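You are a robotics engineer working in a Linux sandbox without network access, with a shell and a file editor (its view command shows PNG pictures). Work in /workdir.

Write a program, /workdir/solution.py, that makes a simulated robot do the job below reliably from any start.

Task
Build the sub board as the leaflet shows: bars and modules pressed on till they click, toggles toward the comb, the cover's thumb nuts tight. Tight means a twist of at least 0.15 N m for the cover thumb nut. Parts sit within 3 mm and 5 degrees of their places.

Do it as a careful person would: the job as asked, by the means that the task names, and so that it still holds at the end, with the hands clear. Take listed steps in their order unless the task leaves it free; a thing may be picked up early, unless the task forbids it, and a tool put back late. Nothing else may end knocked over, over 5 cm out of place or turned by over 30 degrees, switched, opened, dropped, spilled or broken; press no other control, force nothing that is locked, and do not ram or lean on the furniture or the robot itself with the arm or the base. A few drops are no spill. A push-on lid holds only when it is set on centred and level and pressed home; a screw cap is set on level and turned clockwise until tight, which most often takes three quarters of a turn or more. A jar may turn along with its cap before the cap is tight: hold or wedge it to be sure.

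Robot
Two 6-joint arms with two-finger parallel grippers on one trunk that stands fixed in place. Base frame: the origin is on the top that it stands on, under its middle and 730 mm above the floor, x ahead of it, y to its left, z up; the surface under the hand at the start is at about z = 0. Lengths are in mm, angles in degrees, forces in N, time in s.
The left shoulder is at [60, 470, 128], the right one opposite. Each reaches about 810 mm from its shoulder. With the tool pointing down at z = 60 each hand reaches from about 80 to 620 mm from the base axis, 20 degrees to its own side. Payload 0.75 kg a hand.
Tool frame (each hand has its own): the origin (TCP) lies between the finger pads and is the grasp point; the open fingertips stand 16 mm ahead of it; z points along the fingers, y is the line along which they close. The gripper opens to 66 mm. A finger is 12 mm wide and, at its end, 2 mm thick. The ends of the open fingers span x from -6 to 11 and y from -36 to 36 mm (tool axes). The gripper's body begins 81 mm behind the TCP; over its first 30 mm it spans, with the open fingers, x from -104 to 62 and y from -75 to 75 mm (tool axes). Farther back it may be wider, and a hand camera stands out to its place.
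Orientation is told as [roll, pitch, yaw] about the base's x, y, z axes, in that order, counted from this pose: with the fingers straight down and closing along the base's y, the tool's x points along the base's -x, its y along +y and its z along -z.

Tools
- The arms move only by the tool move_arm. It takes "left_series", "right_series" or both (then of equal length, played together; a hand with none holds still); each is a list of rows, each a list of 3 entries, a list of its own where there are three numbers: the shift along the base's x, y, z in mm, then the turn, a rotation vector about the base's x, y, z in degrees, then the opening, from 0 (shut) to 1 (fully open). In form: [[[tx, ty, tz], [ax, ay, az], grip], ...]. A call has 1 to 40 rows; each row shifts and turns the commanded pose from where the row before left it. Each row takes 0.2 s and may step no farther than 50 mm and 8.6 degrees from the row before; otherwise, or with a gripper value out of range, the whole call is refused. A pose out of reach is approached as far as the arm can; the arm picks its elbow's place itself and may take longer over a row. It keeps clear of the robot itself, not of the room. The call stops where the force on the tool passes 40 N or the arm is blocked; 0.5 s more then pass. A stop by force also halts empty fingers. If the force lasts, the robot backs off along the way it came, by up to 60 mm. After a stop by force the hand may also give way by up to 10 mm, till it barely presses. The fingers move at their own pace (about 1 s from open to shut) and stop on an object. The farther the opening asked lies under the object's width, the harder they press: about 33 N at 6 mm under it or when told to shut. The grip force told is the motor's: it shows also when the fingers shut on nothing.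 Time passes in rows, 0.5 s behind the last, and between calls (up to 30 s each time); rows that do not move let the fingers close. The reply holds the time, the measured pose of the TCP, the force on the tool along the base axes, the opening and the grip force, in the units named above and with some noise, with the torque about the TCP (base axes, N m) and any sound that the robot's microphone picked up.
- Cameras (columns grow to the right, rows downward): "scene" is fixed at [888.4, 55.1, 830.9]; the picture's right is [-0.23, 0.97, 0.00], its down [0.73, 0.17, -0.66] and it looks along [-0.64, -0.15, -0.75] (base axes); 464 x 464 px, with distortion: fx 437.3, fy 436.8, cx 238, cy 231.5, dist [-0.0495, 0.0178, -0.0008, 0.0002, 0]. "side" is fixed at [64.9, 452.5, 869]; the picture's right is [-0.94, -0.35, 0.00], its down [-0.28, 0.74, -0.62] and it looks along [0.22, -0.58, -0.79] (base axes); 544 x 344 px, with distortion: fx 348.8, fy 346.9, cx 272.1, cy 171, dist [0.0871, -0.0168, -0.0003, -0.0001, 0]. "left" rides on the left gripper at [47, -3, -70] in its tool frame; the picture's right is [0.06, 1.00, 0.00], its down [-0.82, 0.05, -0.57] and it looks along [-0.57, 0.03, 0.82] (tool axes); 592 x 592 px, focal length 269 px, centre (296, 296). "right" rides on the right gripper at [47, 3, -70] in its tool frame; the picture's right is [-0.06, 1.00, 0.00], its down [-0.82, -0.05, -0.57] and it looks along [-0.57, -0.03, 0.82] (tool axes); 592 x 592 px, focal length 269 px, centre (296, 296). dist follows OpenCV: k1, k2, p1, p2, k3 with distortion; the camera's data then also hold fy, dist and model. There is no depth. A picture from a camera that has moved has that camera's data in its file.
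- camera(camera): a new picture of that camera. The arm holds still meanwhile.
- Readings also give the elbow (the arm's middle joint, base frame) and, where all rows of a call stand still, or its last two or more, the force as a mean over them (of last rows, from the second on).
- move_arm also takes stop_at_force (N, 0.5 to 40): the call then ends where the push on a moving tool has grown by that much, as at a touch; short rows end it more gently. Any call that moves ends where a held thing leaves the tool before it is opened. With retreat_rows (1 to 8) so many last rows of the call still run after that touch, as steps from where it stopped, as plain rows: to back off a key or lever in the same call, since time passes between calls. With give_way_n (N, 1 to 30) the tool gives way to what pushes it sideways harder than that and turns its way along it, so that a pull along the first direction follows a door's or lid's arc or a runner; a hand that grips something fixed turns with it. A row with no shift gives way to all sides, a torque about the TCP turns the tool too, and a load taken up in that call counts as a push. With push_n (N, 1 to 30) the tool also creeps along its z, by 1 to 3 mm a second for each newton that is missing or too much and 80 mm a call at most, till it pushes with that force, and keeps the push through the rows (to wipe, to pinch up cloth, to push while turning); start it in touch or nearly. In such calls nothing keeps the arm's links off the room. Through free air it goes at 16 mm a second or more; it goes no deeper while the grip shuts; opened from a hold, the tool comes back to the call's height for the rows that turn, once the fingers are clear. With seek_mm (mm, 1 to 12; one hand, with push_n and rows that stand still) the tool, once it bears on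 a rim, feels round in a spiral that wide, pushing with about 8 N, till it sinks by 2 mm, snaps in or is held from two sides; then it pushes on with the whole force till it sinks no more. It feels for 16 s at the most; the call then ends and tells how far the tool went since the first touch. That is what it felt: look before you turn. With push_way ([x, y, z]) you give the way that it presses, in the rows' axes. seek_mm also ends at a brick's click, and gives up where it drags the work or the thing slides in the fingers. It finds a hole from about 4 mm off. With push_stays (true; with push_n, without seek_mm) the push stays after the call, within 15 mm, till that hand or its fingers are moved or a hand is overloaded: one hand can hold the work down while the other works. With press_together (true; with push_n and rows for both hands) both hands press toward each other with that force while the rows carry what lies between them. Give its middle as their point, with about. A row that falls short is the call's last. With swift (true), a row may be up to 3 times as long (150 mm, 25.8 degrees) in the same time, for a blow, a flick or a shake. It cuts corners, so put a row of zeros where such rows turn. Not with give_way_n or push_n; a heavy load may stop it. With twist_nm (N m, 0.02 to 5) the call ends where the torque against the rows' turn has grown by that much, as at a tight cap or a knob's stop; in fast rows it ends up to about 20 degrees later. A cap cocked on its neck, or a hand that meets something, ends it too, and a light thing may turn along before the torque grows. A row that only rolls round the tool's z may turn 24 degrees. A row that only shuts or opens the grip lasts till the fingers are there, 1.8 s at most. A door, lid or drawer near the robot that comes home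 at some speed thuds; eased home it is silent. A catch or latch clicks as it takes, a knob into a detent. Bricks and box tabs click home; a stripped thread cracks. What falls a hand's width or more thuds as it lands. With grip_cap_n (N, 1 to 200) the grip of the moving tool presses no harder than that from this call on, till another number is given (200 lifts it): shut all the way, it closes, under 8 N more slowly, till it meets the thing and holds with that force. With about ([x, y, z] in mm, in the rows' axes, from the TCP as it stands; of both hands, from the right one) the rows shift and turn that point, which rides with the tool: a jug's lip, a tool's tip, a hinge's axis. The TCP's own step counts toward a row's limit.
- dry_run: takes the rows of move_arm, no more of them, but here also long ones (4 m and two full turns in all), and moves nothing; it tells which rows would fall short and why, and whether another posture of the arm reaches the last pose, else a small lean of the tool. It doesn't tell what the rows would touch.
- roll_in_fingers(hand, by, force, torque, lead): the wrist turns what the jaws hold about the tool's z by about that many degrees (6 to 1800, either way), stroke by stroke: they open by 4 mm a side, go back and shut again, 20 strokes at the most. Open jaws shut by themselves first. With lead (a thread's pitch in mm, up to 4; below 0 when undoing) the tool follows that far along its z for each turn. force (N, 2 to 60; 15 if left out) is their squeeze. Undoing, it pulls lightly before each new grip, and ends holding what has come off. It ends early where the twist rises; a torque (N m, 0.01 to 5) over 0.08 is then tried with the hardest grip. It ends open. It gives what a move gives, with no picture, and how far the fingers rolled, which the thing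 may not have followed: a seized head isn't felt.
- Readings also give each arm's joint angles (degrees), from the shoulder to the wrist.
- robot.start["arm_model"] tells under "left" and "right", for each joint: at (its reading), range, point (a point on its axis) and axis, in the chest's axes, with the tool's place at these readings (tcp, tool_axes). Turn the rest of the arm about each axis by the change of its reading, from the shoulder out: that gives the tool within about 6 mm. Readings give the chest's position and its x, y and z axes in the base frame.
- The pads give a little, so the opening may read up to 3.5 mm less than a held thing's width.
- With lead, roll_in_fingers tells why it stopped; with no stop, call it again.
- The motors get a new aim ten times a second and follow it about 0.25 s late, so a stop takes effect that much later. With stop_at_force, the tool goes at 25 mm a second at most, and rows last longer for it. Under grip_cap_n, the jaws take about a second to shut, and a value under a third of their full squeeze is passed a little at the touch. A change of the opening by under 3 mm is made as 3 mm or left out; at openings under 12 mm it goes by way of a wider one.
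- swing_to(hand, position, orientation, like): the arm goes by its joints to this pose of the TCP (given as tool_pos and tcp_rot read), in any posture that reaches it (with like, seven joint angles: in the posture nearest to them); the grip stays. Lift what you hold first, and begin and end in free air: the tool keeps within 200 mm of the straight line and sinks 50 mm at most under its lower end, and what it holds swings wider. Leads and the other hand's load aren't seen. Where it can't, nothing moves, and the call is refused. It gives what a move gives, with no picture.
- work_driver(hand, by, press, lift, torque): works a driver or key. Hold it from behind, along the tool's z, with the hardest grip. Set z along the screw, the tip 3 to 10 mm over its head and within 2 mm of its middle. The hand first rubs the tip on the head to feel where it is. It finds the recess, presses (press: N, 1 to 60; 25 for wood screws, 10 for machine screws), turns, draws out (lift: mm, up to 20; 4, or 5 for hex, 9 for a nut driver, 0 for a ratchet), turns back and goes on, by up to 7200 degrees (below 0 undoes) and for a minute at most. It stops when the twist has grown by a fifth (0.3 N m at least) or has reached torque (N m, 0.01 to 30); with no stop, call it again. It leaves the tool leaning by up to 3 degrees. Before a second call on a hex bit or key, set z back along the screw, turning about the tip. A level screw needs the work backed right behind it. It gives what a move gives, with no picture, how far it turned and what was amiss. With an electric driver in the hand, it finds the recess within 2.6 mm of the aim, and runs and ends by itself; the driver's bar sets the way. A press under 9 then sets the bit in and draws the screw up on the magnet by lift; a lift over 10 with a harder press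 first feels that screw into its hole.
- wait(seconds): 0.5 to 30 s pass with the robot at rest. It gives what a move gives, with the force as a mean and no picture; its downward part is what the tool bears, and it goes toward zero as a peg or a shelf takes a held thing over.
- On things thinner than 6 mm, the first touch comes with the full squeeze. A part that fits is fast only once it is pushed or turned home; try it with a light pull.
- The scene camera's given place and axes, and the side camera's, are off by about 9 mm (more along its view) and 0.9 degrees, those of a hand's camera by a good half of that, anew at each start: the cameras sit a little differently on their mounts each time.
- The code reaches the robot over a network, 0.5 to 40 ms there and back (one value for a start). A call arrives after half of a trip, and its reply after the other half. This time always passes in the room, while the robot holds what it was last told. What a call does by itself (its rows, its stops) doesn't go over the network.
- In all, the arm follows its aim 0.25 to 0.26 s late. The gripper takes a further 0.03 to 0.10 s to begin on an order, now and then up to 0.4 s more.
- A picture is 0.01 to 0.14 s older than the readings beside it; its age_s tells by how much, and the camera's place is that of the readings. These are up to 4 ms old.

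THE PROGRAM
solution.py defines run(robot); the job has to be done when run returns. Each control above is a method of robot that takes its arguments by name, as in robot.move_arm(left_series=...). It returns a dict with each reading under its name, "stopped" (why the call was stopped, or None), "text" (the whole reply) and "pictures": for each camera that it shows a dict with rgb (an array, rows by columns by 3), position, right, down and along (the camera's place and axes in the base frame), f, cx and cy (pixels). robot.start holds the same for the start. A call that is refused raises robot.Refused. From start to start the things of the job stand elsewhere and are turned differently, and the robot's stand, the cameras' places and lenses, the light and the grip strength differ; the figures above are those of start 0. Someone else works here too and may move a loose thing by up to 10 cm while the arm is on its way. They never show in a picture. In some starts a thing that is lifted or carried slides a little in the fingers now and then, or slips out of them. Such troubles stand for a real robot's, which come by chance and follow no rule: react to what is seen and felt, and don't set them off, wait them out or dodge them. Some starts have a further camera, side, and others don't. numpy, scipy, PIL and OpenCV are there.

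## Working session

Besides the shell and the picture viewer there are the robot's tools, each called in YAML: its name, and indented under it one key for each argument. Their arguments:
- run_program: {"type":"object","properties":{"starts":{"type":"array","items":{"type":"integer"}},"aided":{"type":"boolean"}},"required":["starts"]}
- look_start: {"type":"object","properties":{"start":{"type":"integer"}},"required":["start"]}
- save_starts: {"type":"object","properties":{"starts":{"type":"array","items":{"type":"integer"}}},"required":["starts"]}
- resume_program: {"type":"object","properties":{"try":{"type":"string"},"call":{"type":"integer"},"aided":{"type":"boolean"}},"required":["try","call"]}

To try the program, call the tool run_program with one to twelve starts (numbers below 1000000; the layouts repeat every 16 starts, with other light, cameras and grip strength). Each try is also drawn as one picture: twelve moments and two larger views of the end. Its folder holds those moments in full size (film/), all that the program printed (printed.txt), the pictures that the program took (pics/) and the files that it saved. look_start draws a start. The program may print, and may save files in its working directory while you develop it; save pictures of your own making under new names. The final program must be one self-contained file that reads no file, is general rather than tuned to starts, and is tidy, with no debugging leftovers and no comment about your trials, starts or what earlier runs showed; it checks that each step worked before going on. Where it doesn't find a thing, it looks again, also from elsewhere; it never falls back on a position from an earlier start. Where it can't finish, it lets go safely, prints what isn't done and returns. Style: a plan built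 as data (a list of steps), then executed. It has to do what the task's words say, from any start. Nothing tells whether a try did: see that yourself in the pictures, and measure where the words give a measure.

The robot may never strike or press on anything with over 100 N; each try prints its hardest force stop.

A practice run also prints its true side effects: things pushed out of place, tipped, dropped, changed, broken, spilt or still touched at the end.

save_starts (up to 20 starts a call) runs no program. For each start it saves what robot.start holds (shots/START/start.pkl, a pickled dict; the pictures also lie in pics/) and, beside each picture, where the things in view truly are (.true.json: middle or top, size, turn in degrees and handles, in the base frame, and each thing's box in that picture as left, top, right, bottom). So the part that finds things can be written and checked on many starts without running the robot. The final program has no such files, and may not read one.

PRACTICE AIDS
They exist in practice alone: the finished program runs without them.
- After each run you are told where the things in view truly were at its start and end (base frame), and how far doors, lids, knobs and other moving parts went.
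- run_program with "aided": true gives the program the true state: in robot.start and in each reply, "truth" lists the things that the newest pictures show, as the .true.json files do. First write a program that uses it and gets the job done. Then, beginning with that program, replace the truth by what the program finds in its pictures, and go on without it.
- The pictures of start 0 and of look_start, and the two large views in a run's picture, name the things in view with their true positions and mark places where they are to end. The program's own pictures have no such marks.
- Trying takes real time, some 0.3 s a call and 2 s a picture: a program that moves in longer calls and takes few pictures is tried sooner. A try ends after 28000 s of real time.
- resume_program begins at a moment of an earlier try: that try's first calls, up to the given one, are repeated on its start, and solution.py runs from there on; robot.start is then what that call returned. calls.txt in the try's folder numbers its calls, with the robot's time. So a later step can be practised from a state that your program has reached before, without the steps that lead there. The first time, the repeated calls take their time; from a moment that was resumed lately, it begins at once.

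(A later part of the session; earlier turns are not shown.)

```bash
cd /workdir/dev/src; cat 65_hands.py 70_job.py
```

```text
# ----------------------------------------------------------------------------------------------
# Taking a part up and setting it down
# ----------------------------------------------------------------------------------------------
def hover_over(relief, tool):
    """The lowest frame above tool at which the open hand is well clear."""
    frames = shifted(tool, np.arange(30, 150, 5.0)[:, None] * Z)
    return frames[np.argmax(relief.hand_gap(frames, FULL_OPENING, (12, 12, 24)) > 8)]


def widest_opening(relief, tool, width):
    """How far the fingers may be open about a part of this width at the tool frame."""
    openings = np.minimum(width + 2 * np.array([11, 8, 6, APPROACH_GAP - 1, 3]), FULL_OPENING)
    free = relief.hand_gap(np.array([tool] * len(openings)), openings) > 0
    return openings[np.argmax(free) if free.any() else -1]


def centred(in_hand, pinch):
    """How a part sits once the fingers have squared it up between them."""
    point, axis = carry(in_hand, pinch.point), in_hand[:3, :3] @ pinch.axis
    axes = swing(axis, np.sign(axis[1]) * Y) @ in_hand[:3, :3]
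    return pose(point * (1, 0, 1) - axes @ pinch.point, axes)


def approach(bench, leg):
    """Looks closely at the part and brings the open hand over it."""
    arm, part = leg.arm, leg.part
    bench.use(arm)
    if arm.grip < 1:
        arm.set_opening(FULL_OPENING)
    hover = hover_over(bench.relief(), part.frame @ leg.grasp)
    views = bench.look_at(arm, part.middle(), 130 + part.shape.radius, earlier=[hover @ arm.mount])
    bench.travel(arm, hover)
    views.append(bench.look(arm))
    return bench.examine(part, views) and difference(part.kind, part.frame[None], leg.origin)[0] < 8


def pick(bench, leg):
    """Grips the part and lifts it."""
    arm, part = leg.arm, leg.part
    grasp = part.frame @ leg.grasp
    hover, opening = hover_over(bench.relief(), grasp), widest_opening(bench.relief(part), grasp, leg.pinch.width)
    arm.set_opening(opening)
    arrived = arm.move(shifted(grasp, 18 * Z), 15) and arm.move(grasp, 8, touch=True)
    dbg('descent', arm.miss(grasp), arm.force)
    if arrived and arm.miss(grasp)[2] > -4:
        arm.learn(np.ones(6, bool), 0.15)
        arm.settle(grasp, 1.3, 3)
        before = arm.tool()
        arm.set_opening(0)
        dbg('grip', arm.opening, leg.pinch.width, arm.miss(grasp), offset(arm.tool(), before))
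        if abs(arm.opening + 1 - leg.pinch.width) < 4:
            arm.held = part
            arm.in_hand = arm.anchor = centred(inverse(arm.tool()) @ part.frame, leg.pinch)
        else:
            arm.set_opening(max(opening, arm.opening + 6))
    arm.move(hover, 12)
    if arm.held is None:
        raise Mishap('the fingers did not get hold of it')
    bench.check_load(arm)


def let_go(bench, arm):
    """Opens the fingers about the held part and rises."""
    part, tool = arm.held, arm.tool()
    arm.move(tool, 6, touch=True)
    arm.set_opening(widest_opening(bench.relief(part), tool, arm.opening + 1))
    arm.held, part.frame = None, tool @ arm.in_hand
    arm.move(hover_over(bench.relief(), tool), 12)


def set_down(bench, arm, target):
    """Stands the held part at target."""
    bench.travel(arm, shifted(target @ inverse(arm.in_hand), 30 * Z))
    bench.check_load(arm)
    part, tool = arm.held, target @ inverse(arm.in_hand)
    if not arm.move(shifted(tool, 12 * Z), 10):
        raise Mishap('the hand cannot get down there')
    for depth in (2.5, 5, 8):
        through = arm.move(shifted(tool, -depth * Z), 4, touch=True)
        dbg('set down', arm.miss(tool), arm.force)
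        if arm.miss(tool)[2] > -0.7 or not through:
            break
    bench.feel_load(arm)
    if not through and arm.miss(tool)[2] < -4:
        raise Mishap('the hand cannot get down there')
    let_go(bench, arm)
    part.frame = target


# ----------------------------------------------------------------------------------------------
# Seating a part. Heights are in mm over its seat.
# clear: it may travel at this height. rim: it may first meet something. inside: it is past every rim.
# aside: it comes down this far from its neighbour. twist: the degrees of a wiggle.
# force: the most to press with. clicks: whether it clicks home. snug: it is pressed this far along x.
# ----------------------------------------------------------------------------------------------
Seating = namedtuple('Seating', 'clear rim inside aside twist force clicks snug')
SHIFTS = [(0, 0, 0), (0, 0, 0), (0.7, 0, 0), (-0.7, 0, 0), (0, -0.8, 0), (0, 0.8, 0)]


def line_up(arm, tool, point, height):
    """Brings the point of the tool straight over where it lies at the frame tool, by about this height."""
    goal = shifted(tool, height * Z)
    for attempt in range(7):
        miss = arm.miss(goal, point)
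        if np.abs(miss[:2]).max() < 0.35 + 0.07 * attempt and np.abs(miss[3:]).max() < 0.7 and -4 < miss[2] < 2:
            break
        arm.move(shifted(goal, np.clip(-miss[2] - 1, -1, 2.5) * Z), 4)
    dbg('lined up', attempt, arm.miss(goal, point))


def sink(arm, tool, point, seating):
    """Lowers the part past the rims, wiggling where it catches. Gives the tool frame of its seat, or None."""
    height, reaches = seating.rim - 1, [3, 4.5, 4.5]
    for _ in range(10):
        if not arm.move(shifted(tool, (height - 5) * Z), 3, touch=True):
            return None
        before, height = height, -arm.miss(tool, point)[2]
        dbg('sunk', arm.miss(tool, point), arm.force, arm.clicked)
        if height > max(before - 1.5, seating.inside) and not arm.clicked:
            if not reaches or not arm.wiggle(reaches.pop(0), seating.twist):
                return None
            miss = arm.miss(tool, point)
            dbg('wiggled', miss, arm.force)
            if -miss[2] < height - 1:
                tool, height = shifted(tool, -miss[:3] * (1, 1, 0)), -miss[2]
        if height < seating.inside or arm.clicked:
            if height > 4:
                arm.move(shifted(tool, -Z), 6, touch=True)
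                dbg('lowered', arm.miss(tool, point), arm.force)
            return tool
    return None


def press(arm, tool, newtons):
    """Bears down in small steps, straight over the frame tool, till a click or this force."""
    for _ in range(14):
        if arm.clicked or arm.force[2] > newtons or arm.miss(tool)[2] > 5:
            break
        through = arm.bear(tool, (0, 0, TIP), 3.5)
        dbg('  bear', arm.miss(tool), arm.force, arm.clicked)
        if not through:
            break


def seat(bench, arm, goal, seating):
    """Lowers the held part into its seat, and presses it home."""
    def tool(height=0.0, shift=(0, 0, 0)):
        return shifted(goal, height * Z + shift) @ inverse(arm.in_hand)

    part, aside = arm.held, seating.aside * Y
    bench.travel(arm, tool(seating.clear + 12, aside))
    bench.check_load(arm)
    if angle(tool()[:3, 2], -Z) > 18:
        raise Mishap('it has turned in the fingers')
    if seating.aside:
        arm.settle(tool(seating.clear + 6, aside), 1.5, 2)
    for shift in SHIFTS:
        if not arm.move(tool(seating.rim + 11, aside), 10):
            break
        bench.check_load(arm)
        point, arm.clicked, aside = arm.in_hand[:3, 3], False, 0 * Y
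        line_up(arm, tool(0, shift), point, seating.rim + 3.5)
        home = sink(arm, tool(0, shift), point, seating)
        if home is not None:
            press(arm, shifted(home, seating.snug * X), seating.force)
            bench.check_load(arm)
            dbg('by vision', offset(part.frame, goal), truth_of(part.name))
            if arm.clicked if seating.clicks else part.frame[2, 3] - goal[2, 3] < min(seating.inside, 3):
                return
        bench.feel_load(arm)
    arm.move(tool(seating.clear + 12), 10)
    raise Mishap('it does not go in')


# ----------------------------------------------------------------------------------------------
# Running a thumb nut down its stud
# ----------------------------------------------------------------------------------------------
STROKE = 145
TIGHT = 0.24


def regrip(arm, axis):
    """Lets the nut go, turns the wrist back, and grips it anew. axis is a tool frame about the nut."""
    arm.move(arm.tool(), 6, touch=True)
    arm.set_opening(40)
    arm.roll(-STROKE - arm.joints[5])
    goal = axis @ pose(axes=turn((arm.joints[5] - arm.calibration.joints(axis)[5]) * Z))
    arm.move(goal, 6)
    arm.settle(goal, 0.8, 4)
    miss = arm.miss(goal)
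    arm.set_opening(0)
    dbg('regrip', arm.opening, miss, arm.miss(goal))
    if abs(arm.opening - 24) > 4:
        raise Mishap('the nut is not on its stud')
    arm.bear(arm.tool(), (0, 0, TIP), 2)


def stroke(arm, twists):
    """Turns the nut clockwise till the wrist's end or till it resists. Gives the degrees turned where it resists."""
    start, step = arm.joints[5], 6
    while arm.joints[5] < STROKE:
        if not arm.roll(step):
            return None
        twists.append(arm.twist)
        excess = arm.twist - min(np.median(twists), 0.15)
        dbg('  roll', arm.joints[5], arm.twist, excess, arm.force) if excess > 0.04 else None
        if excess > TIGHT:
            return arm.joints[5] - start
        step = 6 if excess > 0.05 else 20
    return None


def tighten(bench, arm, goal):
    """Runs the held nut down, and goes on till it resists at once in a fresh grip."""
    part, twists = arm.held, [0.06] * 3
    axis = pose((*(arm.tool() @ arm.in_hand)[:2, 3], goal[2, 3] + TIP + 5), FINGERS_DOWN)
    arm.held, part.frame = None, goal
    try:
        for number in range(16):
            turned = stroke(arm, twists)
            dbg('stroke', turned, np.median(twists), arm.miss(axis)[:3], truth_of(part.name))
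            if number and turned is not None and turned < 30:
                return
            regrip(arm, axis)
        raise Mishap('the nut does not get tight')
    finally:
        arm.move(arm.tool(), 6, touch=True)
        arm.set_opening(40)
        arm.move(shifted(arm.tool(), 40 * Z))
# ----------------------------------------------------------------------------------------------
# The job, as the leaflet shows it
# ----------------------------------------------------------------------------------------------
MODULES = [('main switch', 2, 'red', ()), ('earth leakage breaker', 2, 'black', (-9,)),
           ('twenty five amp breaker', 1, 'yellow', (0,)), ('first twenty amp breaker', 1, 'blue', (0,)),
           ('second twenty amp breaker', 1, 'blue', (0,)), ('ten amp breaker', 1, 'orange', (0,)),
           ('six amp breaker', 1, 'green', (0,)), ('blank module', 1, None, ())]
module = functools.cache(module)


def make_parts():
    parts = [Part(name, module(*looks), (x, y, BOARD_TOP)) for (name, *looks), (x, y, _) in zip(MODULES, MODULE_NESTS)]
    parts += [Part('sub board cover', cover(), (408, -373, BOARD_TOP)), Part('earth bar', bar('green')),
              Part('neutral bar', bar('blue')), Part('comb busbar', comb())]
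    kind = entry()
    parts += [Part(f'cable entry {k}', kind) for k in range(3)]
    kind = nut()
    parts += [Part(f'cover thumb nut {k}', kind) for k in range(2)]
    return parts


Step = namedtuple('Step', 'name goal seating screws', defaults=[False])


def make_plan():
    plan = [Step('cable entry', pose((376.6, CASE_Y + y, z)), Seating(30, WALL_TOP - z, WALL_TOP - z - 5, 0, 0, 10, False, 0))
            for y, z in ((55, 23.6), (0, 26.4), (-55, 23.6))]
    plan += [Step(name, pose((CASE_X + 60, CASE_Y + y, FLOOR)), Seating(12, 4.6, 3.2, 0, 1, 32, True, 0))
             for name, y in (('earth bar', 43), ('neutral bar', -43))]
    edge = CASE_Y + 5 * SLOT
    for name, poles, colour, _ in MODULES:
        goal = pose((CASE_X, edge - SLOT * poles / 2, MODULE_FOOT))
        seating = Seating(80, 5.2 if colour else 19.1, 3.8, -5 if colour and poles == 1 else -3 * bool(colour), 0, 32, True, 0)
        plan.append(Step(name.replace('first ', '').replace('second ', ''), goal, seating))
        edge -= SLOT * poles
    plan.append(Step('comb busbar', pose((253.5, CASE_Y - SLOT, 60.7)), Seating(42, 9.8, 6, 0, 1, 12, False, 1)))
    plan.append(Step('sub board cover', pose((CASE_X, CASE_Y, 48)), Seating(56, 10, 2.8, 0, 1, 8, False, 0)))
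    plan += [Step('cover thumb nut', pose((*stud, 92)), Seating(14, 5.5, 3.8, 0, 0, 4, False, 0), True) for stud in STUDS]
    return plan


def choose(bench, step, barred):
    """The first leg for the part that the step calls for, or for another part that is in its way."""
    for part in bench.parts:
        if part.frame is None and part.last_seen is not None and not bench.seek(part):
            part.last_seen = None
    parts = [part for part in bench.parts if step.name in part.name and not part.seat]
    if all(part.frame is None for part in parts) and not bench.seek(parts[0]):
        raise Trouble('it is nowhere to be seen')
    arms = list(bench.arms.values())
    routes = [(*plan_route(part, step.goal, arms, bench.relief(part), barred), part)
              for part in parts if part.frame is not None]
    leg, cost, part = min(routes, key=lambda route: route[1])
    if cost > 6 * LEG_COST:
        others = [other for other in bench.parts if other.frame is not None and not other.seat and other is not part]
        for other in sorted(others, key=lambda other: np.linalg.norm(other.middle() - part.middle()))[:3]:
            clearing, effort = plan_route(other, None, arms, bench.relief(other), barred)
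            if effort + plan_route(part, step.goal, arms, bench.relief(part, other), barred)[1] < cost:
                return clearing
    if leg is None:
        part.lose(part.middle())
        raise Mishap('there is no way to take hold of it')
    return leg


def detour(bench, leg, step):
    """A leg that sets the held part down at some other place, or else where it came from."""
    other = plan_route(leg.part, step.goal, list(bench.arms.values()), bench.relief(), held=leg)[0]
    return other or leg._replace(target=leg.origin, final=False)


def confirm_seat(bench, arm, part, step):
    """Looks whether the part that has been let go sits in its place."""
    arm.set_opening(FULL_OPENING)
    views, scene = [bench.look(arm)], bench.bodies(part) + [bench.table]
    views += bench.look_at(arm, carry(step.goal, part.shape.middle), 110 + part.shape.radius, earlier=[views[0].frame])
    part.frame, fit = fit_body(views, part.moved(step.goal), scene, doubt(2, 3), 1500, 3, True)
    miss = offset(part.frame @ pose(part.shape.middle), step.goal @ pose(part.shape.middle))
    dbg('RESULT', part.name, fit.score, miss, truth_of(part.name))
    if fit.score < 0.4 or np.linalg.norm(miss[:3]) > (4 if step.screws else 2.8) or np.linalg.norm(miss[3:]) > 5 + 9 * step.screws:
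        raise Mishap('it does not sit in its place')
    part.frame = fit_body(views, part.moved(step.goal), scene, doubt((0.3, 0.5, 0.3), 0.5), 0, 2, True)[0]
    part.seat = step


def carry_out(bench, step):
    barred, leg, reason = [], None, 'it would not come to its place'
    for _ in range(20):
        try:
            if leg is not None and leg.arm.held is not None:
                leg = detour(bench, leg, step)
                dbg('DETOUR', leg.target[:3, 3])
            else:
                leg = choose(bench, step, barred)
                dbg('LEG', leg.part.name, leg.arm.side, leg.pinch.point, leg.final, leg.origin[:3, 3], leg.target[:3, 3], angle((leg.origin @ leg.grasp)[:3, 2], -Z))
                barred.append((leg.arm.side, leg.origin @ leg.grasp))
                if not approach(bench, leg):
                    barred.pop()
                    continue
                pick(bench, leg)
                barred.pop()
            if not leg.final:
                set_down(bench, leg.arm, leg.target)
                continue
            seat(bench, leg.arm, leg.target, step.seating)
            if step.screws:
                tighten(bench, leg.arm, leg.target)
            else:
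                let_go(bench, leg.arm)
            return confirm_seat(bench, leg.arm, leg.part, step._replace(goal=leg.target))
        except Mishap as mishap:
            dbg('MISHAP', step.name, mishap)
            reason = mishap
    raise Trouble(reason)


def clear_hands(bench):
    """Sets down whatever is still held, and takes both hands away."""
    for arm in sorted(bench.arms.values(), key=lambda arm: arm.parked):
        with contextlib.suppress(Mishap):
            if arm.held is not None:
                lowest = carry(arm.tool() @ arm.in_hand, arm.held.shape.points)
                arm.move(shifted(arm.tool(), -bench.relief().gap(lowest, 0) * Z), 8, touch=True)
                let_go(bench, arm)
            bench.park(arm)


def run(robot):
    bench, plan = Bench(robot, make_parts()), make_plan()
    try:
        bench.survey()
        while plan:
            carry_out(bench, plan[0])
            checkpoint(bench, plan[0])
            plan.pop(0)
    except (Trouble, Mishap, robot.Refused) as trouble:
        print(f'Not done: {", ".join(step.name for step in plan)}. Stopped at the first of them: {trouble}.')
    clear_hands(bench)
```

```bash
cd /workdir/dev/src; cat 50_plan.py 20_shapes.py
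```

```text
# ----------------------------------------------------------------------------------------------
# Room to move: a map of heights, ways through the air, and routes of grasps
# ----------------------------------------------------------------------------------------------
@functools.lru_cache(maxsize=96)
def outline_heights(shape, frame_bytes):
    """The corner and the heights, mm by mm, of a shape seen from above."""
    body = Body('', shape, np.frombuffer(frame_bytes).reshape(4, 4))
    corners = body.corners()
    low, high = np.floor(corners.min(0)[:2]).astype(int), np.ceil(corners.max(0)[:2]).astype(int)
    xs, ys = np.arange(low[0], high[0] + 1.0), np.arange(low[1], high[1] + 1.0)
    eye = np.r_[(low + high) / 2 + 0.01, 1e5]
    heights = np.empty((len(xs), len(ys)), np.float32)
    for first in range(0, len(xs), 50):
        x, y = np.meshgrid(xs[first:first + 50], ys, indexing='ij')
        rays = (np.c_[x.ravel(), y.ravel(), np.zeros(x.size)] - eye) / eye[2]
        heights[first:first + 50] = np.maximum(eye[2] - cast([body], eye, rays).depth, -500).reshape(x.shape)
    return low, heights


class Relief:
    """The heights of the table and of the bodies on it."""

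    def __init__(self, bodies, low=(-120, -800), high=(840, 720)):
        self.low = np.array(low, int)
        self.heights = np.zeros(np.array(high, int) - self.low, np.float32)
        for body in bodies:
            corner, patch = outline_heights(body.shape, body.frame.tobytes())
            first = np.maximum(corner - self.low, 0)
            last = np.minimum(corner - self.low + patch.shape, self.heights.shape)
            if np.all(last > first):
                here = self.heights[first[0]:last[0], first[1]:last[1]]
                skip = first - (corner - self.low)
                np.maximum(here, patch[skip[0]:skip[0] + len(here), skip[1]:skip[1] + here.shape[1]], out=here)
        self.maps = {}

    def grown(self, radius):
        """The cell size and the map in which each height spreads by radius, or shrinks."""
        if radius not in self.maps:
            cell = 1 if radius < 8 else 4
            heights = cv2.dilate(self.heights, np.ones((cell, cell), np.uint8), anchor=(0, 0))[::cell, ::cell]
            span = np.arange(-(abs(radius) // cell), abs(radius) // cell + 1)
            disc = (np.hypot(*np.meshgrid(span, span)) <= abs(radius) / cell + 0.3).astype(np.uint8)
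            self.maps[radius] = cell, (cv2.dilate if radius > 0 else cv2.erode)(np.ascontiguousarray(heights), disc)
        return self.maps[radius]

    def under(self, points, radius=0):
        cell, heights = self.grown(radius)
        index = np.clip(((points[..., :2] - self.low + 0.5) / cell).astype(int), 0, np.array(heights.shape) - 1)
        return heights[index[..., 0], index[..., 1]]

    def gap(self, points, radius):
        """For each set of points, its least height over whatever stands within radius."""
        return (points[..., 2] - self.under(points, radius)).min(-1)

    def hand_gap(self, tools, openings, radii=(2, 5, 12)):
        """The height that the gripper has to spare at each of these tool frames."""
        gap = self.gap(carry_all(tools, HAND_SKIN), radii[2]) - 6
        for points, radius, margin in ((FINGER_END, radii[0], 0.3), (FINGER_SHANK, radii[1], 2)):
            for side in (1, -1):
                aside = tools[:, None, :3, 1] * (side * np.reshape(openings, (-1, 1, 1)) / 2)
                gap = np.minimum(gap, self.gap(carry_all(tools, points * (1, side, 1)) + aside, radius) - margin)
        return gap

    def arm_gap(self, elbows, wrists):
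        share = np.linspace(0, 0.8, 7)[:, None]
        return self.gap(wrists[:, None] + share * (elbows - wrists)[:, None], 44) - 40


def foot_room(arm, tools, openings):
    """How far the hand keeps outside the zone that the robot guards about the arm's own foot."""
    tools = inverse(arm.calibration.base_frame()) @ tools
    balls = carry_all(tools, HAND_BALLS[:, [0, 1, 3]]) - arm.shoulder * (1, 1, 0)
    balls += tools[:, None, :3, 1] * (np.reshape(openings, (-1, 1)) * HAND_BALLS[:, 2])[..., None]
    return (np.linalg.norm(balls - np.clip(balls, ARM_FOOT.low, ARM_FOOT.high), axis=2) - HAND_BALLS[:, 4]).min(1)


def trunk_room(arm, tools, points=HAND_SKIN):
    """How far these points of the tool keep from the robot's trunk."""
    points = carry_all(inverse(arm.calibration.base_frame()) @ tools, np.vstack([points, FINGER_HULL[:1]]))
    return (np.hypot(points[..., 0], points[..., 1]) - np.where(points[..., 2] < 130, 60, 35)).min(1)


def raised(arm, joints, height):
    """The joint angles of a way up till the tool is at height: straight, but drawn in where the reach ends."""
    read = linkage(arm.shoulder, joints)[0]
    frames = line(read, shifted(read, max(height - arm.calibration.rough_linkage(joints)[0][2, 3], 0) * Z), 16)
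    wrists = frames[:, :3, 3] - WRIST_TO_TOOL * frames[:, :3, 2] - arm.shoulder
    reach = max(LONGEST_REACH, np.linalg.norm(wrists[0]))
    out = np.hypot(wrists[:, 0], wrists[:, 1])
    excess = np.maximum(out - np.sqrt(reach ** 2 - wrists[:, 2] ** 2), 0)
    path = solve_joints(arm.shoulder, shifted(frames, -excess[:, None] * unit(wrists * (1, 1, 0))))
    path = np.unwrap(np.vstack([joints, path[1:]]), period=360, axis=0)
    return np.clip(path, np.minimum(JOINT_LOW, joints), np.maximum(JOINT_HIGH, joints))


def air_way(arm, end, relief, load):
    """Legs from where the arm is to the joint angles end: up, across and down. load rides with the tool."""
    best, bulk = None, HAND_SKIN if load is None else np.vstack([HAND_SKIN, load])
    for height in range(40, 341, 20):
        up, down = raised(arm, arm.joints, height), raised(arm, end, height)[::-1]
        share = np.linspace(0, 1, 12 + int(np.abs(down[0] - up[-1]).max() / 2))[:, None]
        for bow in (0, 6, 12, 20):
            across = up[-1] + share * (down[0] - up[-1])
            across[:, 0] += np.sign(arm.shoulder[1]) * bow * np.sin(np.pi * share[:, 0])
            tools, elbows, wrists = arm.calibration.rough_linkage(across)
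            room = trunk_room(arm, tools, bulk)
            if room.min() >= min(25, room[0] - 3, room[-1] - 3):
                break
        gap = min(relief.hand_gap(tools, arm.opening, (12, 12, 24)).min(), relief.arm_gap(elbows, wrists).min(),
                  foot_room(arm, tools, arm.opening).min() + 20, np.inf if load is None else relief.gap(carry_all(tools, load), 12).min())
        if best is None or gap > best[0] + 1:
            best = gap, [leg for leg in (up, across, down) if np.abs(leg[-1] - leg[0]).max() > 0.02]
        if gap > 26:
            break
    return best


Grasps = namedtuple('Grasps', 'frames widths costs groups pinches')
Leg = namedtuple('Leg', 'part arm row grasp pinch origin target final')
APPROACH_GAP = 5.0
LEG_COST = 10.0
SKEWS = (0, 8, -8, 15, -15)


def list_grasps(kind):
    """Every tool frame, in the part's frame, that takes one of its pinches. Twins share a group."""
    rows = []
    for number, pinch in enumerate(kind.pinches):
        first = -Z if abs(pinch.axis[2]) < 0.5 else X
        for group, (degrees, side) in enumerate(itertools.product(range(0, 360, 15), (1, -1))):
            along, across = turn(degrees * pinch.axis) @ first, side * pinch.axis
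            pad = (0 if kind.twins is ANY_WAY and degrees == 0 else PAD_X, 0, TIP - PAD_DEPTH)
            frame = pose(pinch.point, np.c_[np.cross(across, along), across, along]) @ inverse(pose(pad))
            rows += [(twin @ frame, pinch.width, pinch.cost, 48 * number + group, number) for twin in kind.twins]
    return Grasps(*[np.array(column) for column in zip(*rows)])


def resting(kind, down, place=(0, 0, 0), yaw=0.0):
    """The frame of a part that rests with this direction down, its middle over place."""
    axes = turn(yaw * Z) @ swing(down, -Z)
    middle = axes @ kind.shape.middle
    return pose(np.array(place, float) - (middle[0], middle[1], (kind.shape.points @ axes[2]).min()), axes)


def open_grasps(kind, grasps, frame):
    """The grasps whose fingers can come straight down beside the part as it lies."""
    tools = frame @ grasps.frames
    rows = np.flatnonzero((angle(tools[:, :3, 2], -Z) < 66) & (np.abs(tools[:, 2, 1]) < 0.36))
    if len(rows):
        lifted = shifted(frame, 300 * Z - frame[:3, 3])
        own = Relief([Body('', kind.shape, lifted)], (-200, -200), (200, 200))
        wide = grasps.widths[rows] + 2 * APPROACH_GAP
        rows = rows[own.hand_gap(lifted @ grasps.frames[rows], wide, (1, 3, 12)) > 0]
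    return rows


def grasp_costs(arm, relief, tools, widths, final=False):
    """How awkward each tool frame is for the arm: infinite where it cannot be."""
    joints = arm.calibration.rough_joints(tools)
    room = np.minimum(joint_room(joints), joint_room(arm.calibration.rough_joints(shifted(tools, 35 * Z))))
    cost = np.full(len(tools), np.inf)
    rows = np.flatnonzero(room > 2)
    if len(rows):
        tools, widths = tools[rows], widths[rows]
        wide = widths + 2 * APPROACH_GAP
        free = np.minimum(relief.hand_gap(tools, widths + 6, (0, 2, 12)),
                          relief.arm_gap(*arm.calibration.rough_linkage(joints[rows])[1:])) > 0
        own = np.minimum(foot_room(arm, tools, wide), trunk_room(arm, tools))
        free &= own > -6
        rows, tools, wide, own = rows[free], tools[free], wide[free], own[free]
    if len(rows):
        tilt = angle(tools[:, :3, 2], -Z)
        cramped = 3 * (relief.hand_gap(tools, wide, (4, 12, 24)) < 0) + 14 * (relief.hand_gap(tools, wide) < 0)
        cost[rows] = ((tilt / (4 if final else 25)) ** 2 + 3 * (tools[:, 2, 1] / 0.2) ** 2 + (0 if final else cramped)
                      + 4 * np.exp(-room[rows] / 8) + np.abs(joints[rows, 5]) / 150 + np.abs(joints[rows, 3]) / 90
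                      + 5 * np.exp(-own / 6) + np.maximum(-np.sign(arm.shoulder[1]) * tools[:, 1, 3] - 100, 0) / 40)
    return cost


def free_spots(relief, radius, count=16):
    """Level, open places on the table or the board, well apart, the roomiest first."""
    x, y = np.meshgrid(np.arange(120, 500, 10.0), np.arange(-490, 320, 10.0))
    spots = np.c_[x.ravel(), y.ravel(), np.zeros(x.size)]
    spots[:, 2] = relief.under(spots)
    reach = int(radius) + 6
    inside = np.minimum(spots[:, :2] - (BOARD_X[0], BOARD_Y[0]), (BOARD_X[1], BOARD_Y[1]) - spots[:, :2]).min(1)
    level = np.where(inside > 0, (inside > reach) & (np.abs(spots[:, 2] - BOARD_TOP) < 0.5),
                     (spots[:, 2] < 0.5) & (np.abs(spots[:, 1]) < 250))
    spots = spots[level & (relief.under(spots, reach) < spots[:, 2] + 0.5)]
    crowding = sum(np.minimum(relief.under(spots, reach + more) - spots[:, 2], 60) for more in (12, 32, 60, 92))
    chosen = []
    for spot in spots[np.argsort(crowding, kind='stable')]:
        if len(chosen) < count and all(np.linalg.norm(spot - other) > 75 for other in chosen):
            chosen.append(spot)
    return chosen


def cost_table(grasps, rows, frames, arms, relief, final=False):
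    """For each frame of a part, and each arm and group of grasps: the least cost, and the grasp that has it."""
    shape = len(frames), len(arms), grasps.groups.max() + 1
    table, choice = np.full(shape, np.inf), np.zeros(shape, int)
    tools = (frames[:, None] @ grasps.frames[rows]).reshape(-1, 4, 4)
    for a, arm in enumerate(arms):
        cost = grasp_costs(arm, relief, tools, np.tile(grasps.widths[rows], len(frames)), final)
        cost = cost.reshape(len(frames), -1) + grasps.costs[rows] / 2
        for column, row in enumerate(rows):
            better = cost[:, column] < table[:, a, grasps.groups[row]]
            table[better, a, grasps.groups[row]] = cost[better, column]
            choice[better, a, grasps.groups[row]] = row
    return table.reshape(len(frames), -1), choice.reshape(len(frames), -1)


def first_grasps(part, grasps, arms, relief, barred):
    """For each arm and group of grasps: the cost of taking the part as it lies, the grasp, and its frame.

    The fingers may come askew, since they square the part up. Barred grasps have failed before."""
    options, pad = [], pose((PAD_X, 0, TIP - PAD_DEPTH))
    for skew in SKEWS:
        askew = grasps._replace(frames=grasps.frames @ pad @ pose(axes=turn(skew * X)) @ inverse(pad))
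        (cost,), (choice,) = cost_table(askew, open_grasps(part.kind, askew, part.frame), part.frame[None], arms, relief)
        for side, tool in barred:
            alike = np.abs(part.frame @ askew.frames[choice] - tool)[:, :3, :3].max((1, 2)) < 0.3
            cost[alike & np.repeat([arm.side == side for arm in arms], len(cost) // len(arms))] += 8
        options.append((cost + 8 * bool(skew) + abs(skew) / 2, choice, askew.frames[choice]))
    costs, choices, frames = (np.array(column) for column in zip(*options))
    best = costs.argmin(0), np.arange(costs.shape[1])
    return costs[best], choices[best], frames[best]


def plan_route(part, goal, arms, relief, barred=(), held=None):
    """The first leg, and the cost, of the cheapest chain of grasps and set-downs that brings the part to goal.

    With no goal, the part is only to go to some free place. held is a leg that has to end at another place."""
    kind, grasps = part.kind, list_grasps(part.kind)
    groups = grasps.groups.max() + 1
    if held is None:
        start, start_rows, start_frames = first_grasps(part, grasps, arms, relief, barred)
    else:
        start = np.where(np.arange(len(arms) * groups) == arms.index(held.arm) * groups + grasps.groups[held.row], 0, np.inf)
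        start_rows, start_frames = [held.row] * len(start), [held.grasp] * len(start)
    if not np.isfinite(start.min()):
        return None, np.inf
    frames, extra = [part.frame if goal is None else goal], [0.0]
    rows = open_grasps(kind, grasps, frames[0])
    rows = rows[[goal is not None and kind.pinches[number].seats for number in grasps.pinches[rows]]]
    table, choice = cost_table(grasps, rows, frames[0][None], arms, relief, True)
    if held is not None or (start + table).min() > LEG_COST:
        spots = free_spots(relief, np.hypot(*(kind.shape.bounds[1] - kind.shape.middle)[:2]))
        shunned = part.middle() if goal is None else None if held is None else held.target[:3, 3]
        spots = [spot for spot in spots if shunned is None or np.linalg.norm(spot - shunned) > 120]
        for down, cost in kind.rests:
            if cost is not None and spots:
                yaws = (0,) if kind.twins is ANY_WAY and down[2] else range(0, 360, 30)
                places = np.array([resting(kind, down, spot, yaw) for spot in spots for yaw in yaws])
                more = cost_table(grasps, open_grasps(kind, grasps, places[0]), places, arms, relief)
                kept = 0 if goal is not None else 10 * (angle(part.frame[:3, :3] @ down, -Z) > 30)
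                frames, extra = frames + list(places), extra + [cost + kept] * len(places)
                table, choice = np.vstack([table, more[0]]), np.vstack([choice, more[1]])
    to_go = np.r_[0, np.full(len(frames) - 1, np.inf)] if goal is not None else np.array(extra)
    for _ in range(4):
        holding = (table + to_go[:, None]).min(0) + LEG_COST
        to_go[1:] = np.minimum(to_go, (table + holding).min(1) + extra)[1:]
    totals = start + table + to_go[:, None] + LEG_COST
    if held is not None:
        totals[0] = np.inf
    place, column = np.unravel_index(totals.argmin(), totals.shape)
    if not np.isfinite(totals[place, column]):
        return None, np.inf
    taken, left = start_rows[column], choice[place, column]
    target = frames[place] @ grasps.frames[left] @ inverse(grasps.frames[taken])
    leg = Leg(part, arms[column // groups], taken, start_frames[column], kind.pinches[grasps.pinches[taken]],
              part.frame if held is None else held.origin, target, place == 0)
    return leg, totals[place, column]
# ----------------------------------------------------------------------------------------------
# The kit. Its frame has the table at z = 0, x away from the robot and y to the left.
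# ----------------------------------------------------------------------------------------------
BOARD_X, BOARD_Y, BOARD_TOP = (186, 509.5), (-513, 330.3), 15
CASE_X, CASE_Y = 288, -93
FLOOR, WALL_TOP, RAIL_TOP, POST_TOP, STUD_TOP = 18.9, 46.7, 26.2, 86.2, 97.5
SLOT = 18
MODULE_FOOT = 21
STUDS = [(CASE_X - 66, CASE_Y + 100), (CASE_X + 66, CASE_Y - 100)]
MODULE_NESTS = [(408, 197, 2), (408, 112, 2), (263, 152, 1), (263, 87, 1), (263, 277, 1), (408, 272, 1),
                (263, 215, 1), (448, 37, 1)]


def outward(middle, side, start, width):
    return middle + side * start, middle + side * (start + width)


def case_solids():
    x, y = CASE_X, CASE_Y
    near, far = outward(x, -1, 87.2, 2.8), outward(x, 1, 87.2, 2.8)
    solids = [box(around(x, 180), around(y, 234.7), (BOARD_TOP, FLOOR), 'case'),
              box(near, around(y, 234.7), (BOARD_TOP, WALL_TOP), 'case'),
              box(far, around(y, 234.7), (BOARD_TOP, 26.2), 'case'),
              box(around(x, 35), around(y, 181), (FLOOR, RAIL_TOP), 'steel')]
    for side, colour in ((1, 'green'), (-1, 'blue')):
        solids += [box(far, outward(y, side, 15, 25), (BOARD_TOP, WALL_TOP), 'case'),
                   box(far, outward(y, side, 70, 47.35), (BOARD_TOP, WALL_TOP), 'case'),
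                   box(around(x, 180), outward(y, side, 114.55, 2.8), (BOARD_TOP, WALL_TOP), 'case'),
                   box(around(x, 39.4), outward(y, side, 90.5, 8), (FLOOR, 40.1), 'grey'),
                   box(around(x + 60, 9), around(y + side * 43, 50), paint(FLOOR), colour),
                   box(around(x, 60), outward(y, side, 117.8, 8.5), (BOARD_TOP, 26.4), 'strip')]
        solids += [box(outward(x, side, 90.3, 8.5), around(y + 93 * k, 30), (BOARD_TOP, 26.4), 'strip')
                   for k in (-1, 0, 1)]
        for end in (1, -1):
            solids.append(box(around(x + 60, 19), outward(y + side * 43, end, 35.65, 1.9), (FLOOR, 23.5), 'case'))
            solids += [box(outward(x + 60, k, 7.6, 1.9), outward(y + side * 43, end, 20.1, 16), (FLOOR, 23.5),
                           'case') for k in (1, -1)]
    for stud in STUDS:
        solids += [rod(*stud, 12, (FLOOR, POST_TOP), 'white'), rod(*stud, 4.6, (POST_TOP, STUD_TOP), 'steel')]
    return solids


def board_solids():
    solids = [box(BOARD_X, BOARD_Y, (0, BOARD_TOP), 'board'),
              box((408, 444), around(-113, 7), (BOARD_TOP, 26.2), 'strip', sharp=False)]
    for side in (1, -1):
        solids += [box(around(x, 60), outward(y, side, 9 * poles + 0.2, 4.2), (BOARD_TOP, 22.4), 'strip')
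                   for x, y, poles in MODULE_NESTS]
        solids += [box(outward(223, side, 6.4, 3.6), around(-363 + 70 * k, 28), (BOARD_TOP, 20.6), 'strip')
                   for k in (-1, 0, 1)]
        solids.append(box(around(436, 16), around(-113 + side * 36, 7), (BOARD_TOP, 26.2), 'strip'))
    return solids


RAIL_LINES = [[(CASE_X + x, CASE_Y + k * SLOT, RAIL_TOP) for x in (-16.5, 16.5)] for k in range(-4, 5)]
CASE = Body('case', Shape(case_solids(), 3, RAIL_LINES), pose())
BOARD = Body('board', Shape(board_solids(), 4), pose())
LEAFLET = Body('leaflet', Shape([box((0, 3), (-310, 120), (0, 330), 'paper')], 8),
               pose((526.6, 0, 0), turn(27.5 * Y)))
TABLE = Shape([box((-200, 900), (-900, 900), (-20, 0), 'wood', sharp=False)], 50)
STAND = Shape([rod(0, 0, size, (0, top), 'grey', sharp=False) for size, top in ((104, 60), (50, 900))]
              + [rod(60, y, size, (0, top), 'dark', sharp=False)
                 for y in (470, -470) for size, top in ((220, 22), (140, 190))], 50)

# ----------------------------------------------------------------------------------------------
# The parts. Each has its origin under its middle and stands as it does in the finished board.
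# rests: which of its directions may point down, and the cost of setting it down so (None: never).
# pinches: where and along what the fingers may close on it, and whether it can be seated so.
# twins: the turns that leave it alike.
# ----------------------------------------------------------------------------------------------
Kind = namedtuple('Kind', 'shape rests pinches twins')
Pinch = namedtuple('Pinch', 'point axis width cost seats', defaults=[False])
ONE_WAY, TWO_WAYS, ANY_WAY = ([pose(axes=turn(a * Z)) for a in range(0, 360, step)] for step in (360, 180, 30))


def module(poles, colour=None, holes=()):
    width, shoulder = SLOT * poles - 0.5, 49.3 if colour else 39.3
    solids = [box(82, width, (5.3, shoulder), 'case'), box(44.8, width, (shoulder, 71.3), 'case')]
    solids += [box(outward(0, side, 17.7, 23.3), width, (0, shoulder), 'case') for side in (1, -1)]
    if colour:
        solids += [box(40.6, width - 2.5, paint(71.3), colour),
                   box((-15.6, -8.1), width - 5.7, (71.3, 79), colour),
                   box((-8, 0.8), width - 6.2, paint(71.3 + PAINT), 'black')]
        solids += [rod(x, SLOT * (k - (poles - 1) / 2), 6.3, paint(shoulder), 'grey')
                   for x in (-27, 27) for k in range(poles)]
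        solids += [box((-37, -32), around(y, 8.8), paint(shoulder), 'black') for y in holes]
    pinches = [Pinch((0, -1.0 * (poles == 1), 62), X, 45, 0, True), Pinch((0, 0, 58), Y, width, 3)]
    pinches += [Pinch((0, side * (width / 2 - 6), 64), X, 45, 8) for side in (1, -1)]
    pinches += [Pinch((x, 0, 26), Y, width, 4) for x in (-26, 26)]
    pinches += [Pinch((x, side * (width / 2 - 6), shoulder / 2), Z, shoulder, 6) for x in (-30, 30) for side in (1, -1)]
    rests = [(-Z, 0), (Y, 0), (-Y, 0), (X, None), (-X, None)]
    return Kind(Shape(solids, 2.5), rests, pinches, ONE_WAY if colour else TWO_WAYS)


def bar(colour):
    solids = [box(13.3, 69, (0, 19.6), colour), box(6.7, 63.4, (19.6, 25.4), 'brass')]
    solids += [rod(0, 9.04 * k, 5.1, paint(26.3), 'steel') for k in range(-3, 4)]
    pinches = [Pinch((0, 0, 13), X, 14, 0, True)] + [Pinch((0, y, 14), X, 14, 6) for y in (-22, 22)]
    pinches += [Pinch((x, y, 13), Z, 26, abs(y) / 6 + abs(x) - 2) for x in (-2, 2, -4.5, 4.5) for y in (0, -20, 20)]
    return Kind(Shape(solids, 2), [(-Z, 0), (X, 0), (Y, 3), (Z, None)], pinches, TWO_WAYS)


def entry():
    solids = [box(outward(0, side, 2.2, 3.15), 35.3, (0.1, 22.4), 'grey') for side in (1, -1)]
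    solids.append(box(4.4, 29, (3.2, 22.4), 'grey'))
    pinches = [Pinch((0, 0, 15), X, 11, 0, True), Pinch((0, 0, 11.5), X, 11, 1)]
    pinches += [Pinch((x, 0, 11.5), Y, 36, 1) for x in (-2.8, 2.8)]
    return Kind(Shape(solids, 1.5), [(-Z, 0), (X, 0), (Z, None), (Y, None)], pinches, TWO_WAYS)


def comb():
    solids = [box(5.9, 103.7, (9.5, 22.6), 'grey'), box((-21.8, -2.95), 19.8, (9.5, 22.6), 'grey')]
    solids += [box(3, around(SLOT * (k - 2.5), 6.7), (0, 9.5), 'copper') for k in range(6)]
    rests = [(unit((-0.43, 0, -0.9)), 0), (X, 0), (Z, 0), (unit((-0.9, 0, -0.43)), None)]
    pinches = [Pinch((-12, 0, 18.5), Y, 20, 0, True), Pinch((-15, 0, 18.5), Y, 20, 1, True)]
    pinches += [Pinch((0, y, 17), X, 6, 4) for y in (-24, 24)] + [Pinch((-15, 0, 16), Z, 13, 4)]
    return Kind(Shape(solids, 2), rests, pinches, ONE_WAY)


def cover():
    top, solids = (39.5, 42.4), []
    for side in (1, -1):
        solids += [box(outward(0, side, 87, 3), 235, (0, top[1]), 'white'),
                   box(180, outward(0, side, 114.5, 3), (0, top[1]), 'white'),
                   box(outward(0, side, 23.2, 66.8), 235, top, 'white'),
                   box(180, outward(0, side, 91.3, 26.2), top, 'white'),
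                   box(around(side * 46, 10), 99, (top[1], 54.6), 'steel'),
                   rod(side * 66, -side * 100, 6.8, paint(top[1]), 'dark')]
    return Kind(Shape(solids, 4), [(-Z, 0)], [Pinch((x, 0, 49.5), X, 10, 0, True) for x in (-46, 46)], TWO_WAYS)


def nut():
    solids = [rod(0, 0, 24.9, (4, 16), 'gloss'), rod(0, 0, 15.9, (PAINT, 4), 'gloss'), rod(0, 0, 5.5, paint(0), 'dark')]
    pinches = [Pinch((0, 0, 10.5), X, 25, 0, True), Pinch((0, 0, 8.5), X, 25, 0.5)]
    return Kind(Shape(solids, 1.5), [(-Z, 0), (Y, 2), (Z, None)], pinches, ANY_WAY)


class Part(Body):
    """A part of the job. frame is None while its place is unknown; seat is the step that has put it in."""

    def __init__(self, name, kind, nest=None):
        super().__init__(name, kind.shape)
        self.kind, self.seat, self.last_seen = kind, None, None
        self.nest = None if nest is None else pose(nest)

    def lose(self, near):
        self.frame, self.last_seen = None, near


# ----------------------------------------------------------------------------------------------
# The gripper, in its tool frame. A finger's y counts from its inner face.
# ----------------------------------------------------------------------------------------------
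FULL_OPENING = 66.0
TIP, PAD_X, PAD_DEPTH = 16.0, 2.5, 5.0
FINGER_CORNERS = np.array([(-1.58, -0.16, 15.36), (8.19, 0.29, 16.64), (-26.99, 6.97, -53.9), (16.41, 20.33, -25.94),
                           (1.46, 2.0, -2.68), (-17.8, 7.39, -55.95), (18.53, 6.26, -39.66)])
FINGER_LINES = [(0, 2, 0.03, 0.95, 24, 1.0), (0, 1, 0.2, 0.8, 4, 1.0), (1, 3, 0.04, 0.85, 20, 1.0),
                (4, 5, 0.05, 0.9, 12, 0.4), (1, 6, 0.1, 0.9, 8, 0.15)]
FINGER_HULL = np.vstack([FINGER_CORNERS[:4], FINGER_CORNERS[:2] + 2.5 * Y,
                         [(19, 28, -41), (-29, 8, -62), (-22, 12, -75), (-22, 30, -75), (-7, 32, -60),
                          (27, 6, -58), (23, 32, -60)]])
HAND_BOXES = [box(48, 150, (-105, -78), 'black'), box((-104, -30), 50, (-135, -81), 'black'),
              box((24, 62), 36, (-100, -66), 'black'), box(60, 76, (-190, -105), 'black')]


def both_fingers(points, opening):
    return np.vstack([points * (1, side, 1) + (0, side * opening / 2, 0) for side in (1, -1)])


def finger_skin():
    """Points on the edges of a finger: close ones near its tip, and wider ones further up."""
    corners = FINGER_HULL
    pairs = [(0, 1), (0, 2), (1, 11), (4, 9), (5, 3), (3, 6), (4, 3), (6, 12), (9, 12), (2, 11)]
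    points = np.vstack([np.linspace(corners[a], corners[b], int(np.linalg.norm(corners[a] - corners[b]) / 2.5) + 1)
                        for a, b in pairs])
    return points[points[:, 2] > -8], points[points[:, 2] <= -8][::3]


FINGER_END, FINGER_SHANK = finger_skin()
HAND_SKIN = np.vstack([lattice(solid, 18) for solid in HAND_BOXES])
# The robot keeps these balls off each arm's foot: x, y, the share of the opening that adds to y, z, and radius.
HAND_BALLS = np.array([(0, side * y, side * share, z, radius) for side in (1, -1)
                       for y, share, z, radius in ((0.5, 0.5, 0, 84.5), (9, 0.41, -52.5, 105))]
                      + [(-8, 0, 0, -170, 175), (-60, 0, 0, -107, 95.5)])
ARM_FOOT = box((-53.5, 38.5), 52, (0, 44.5), 'dark')
```

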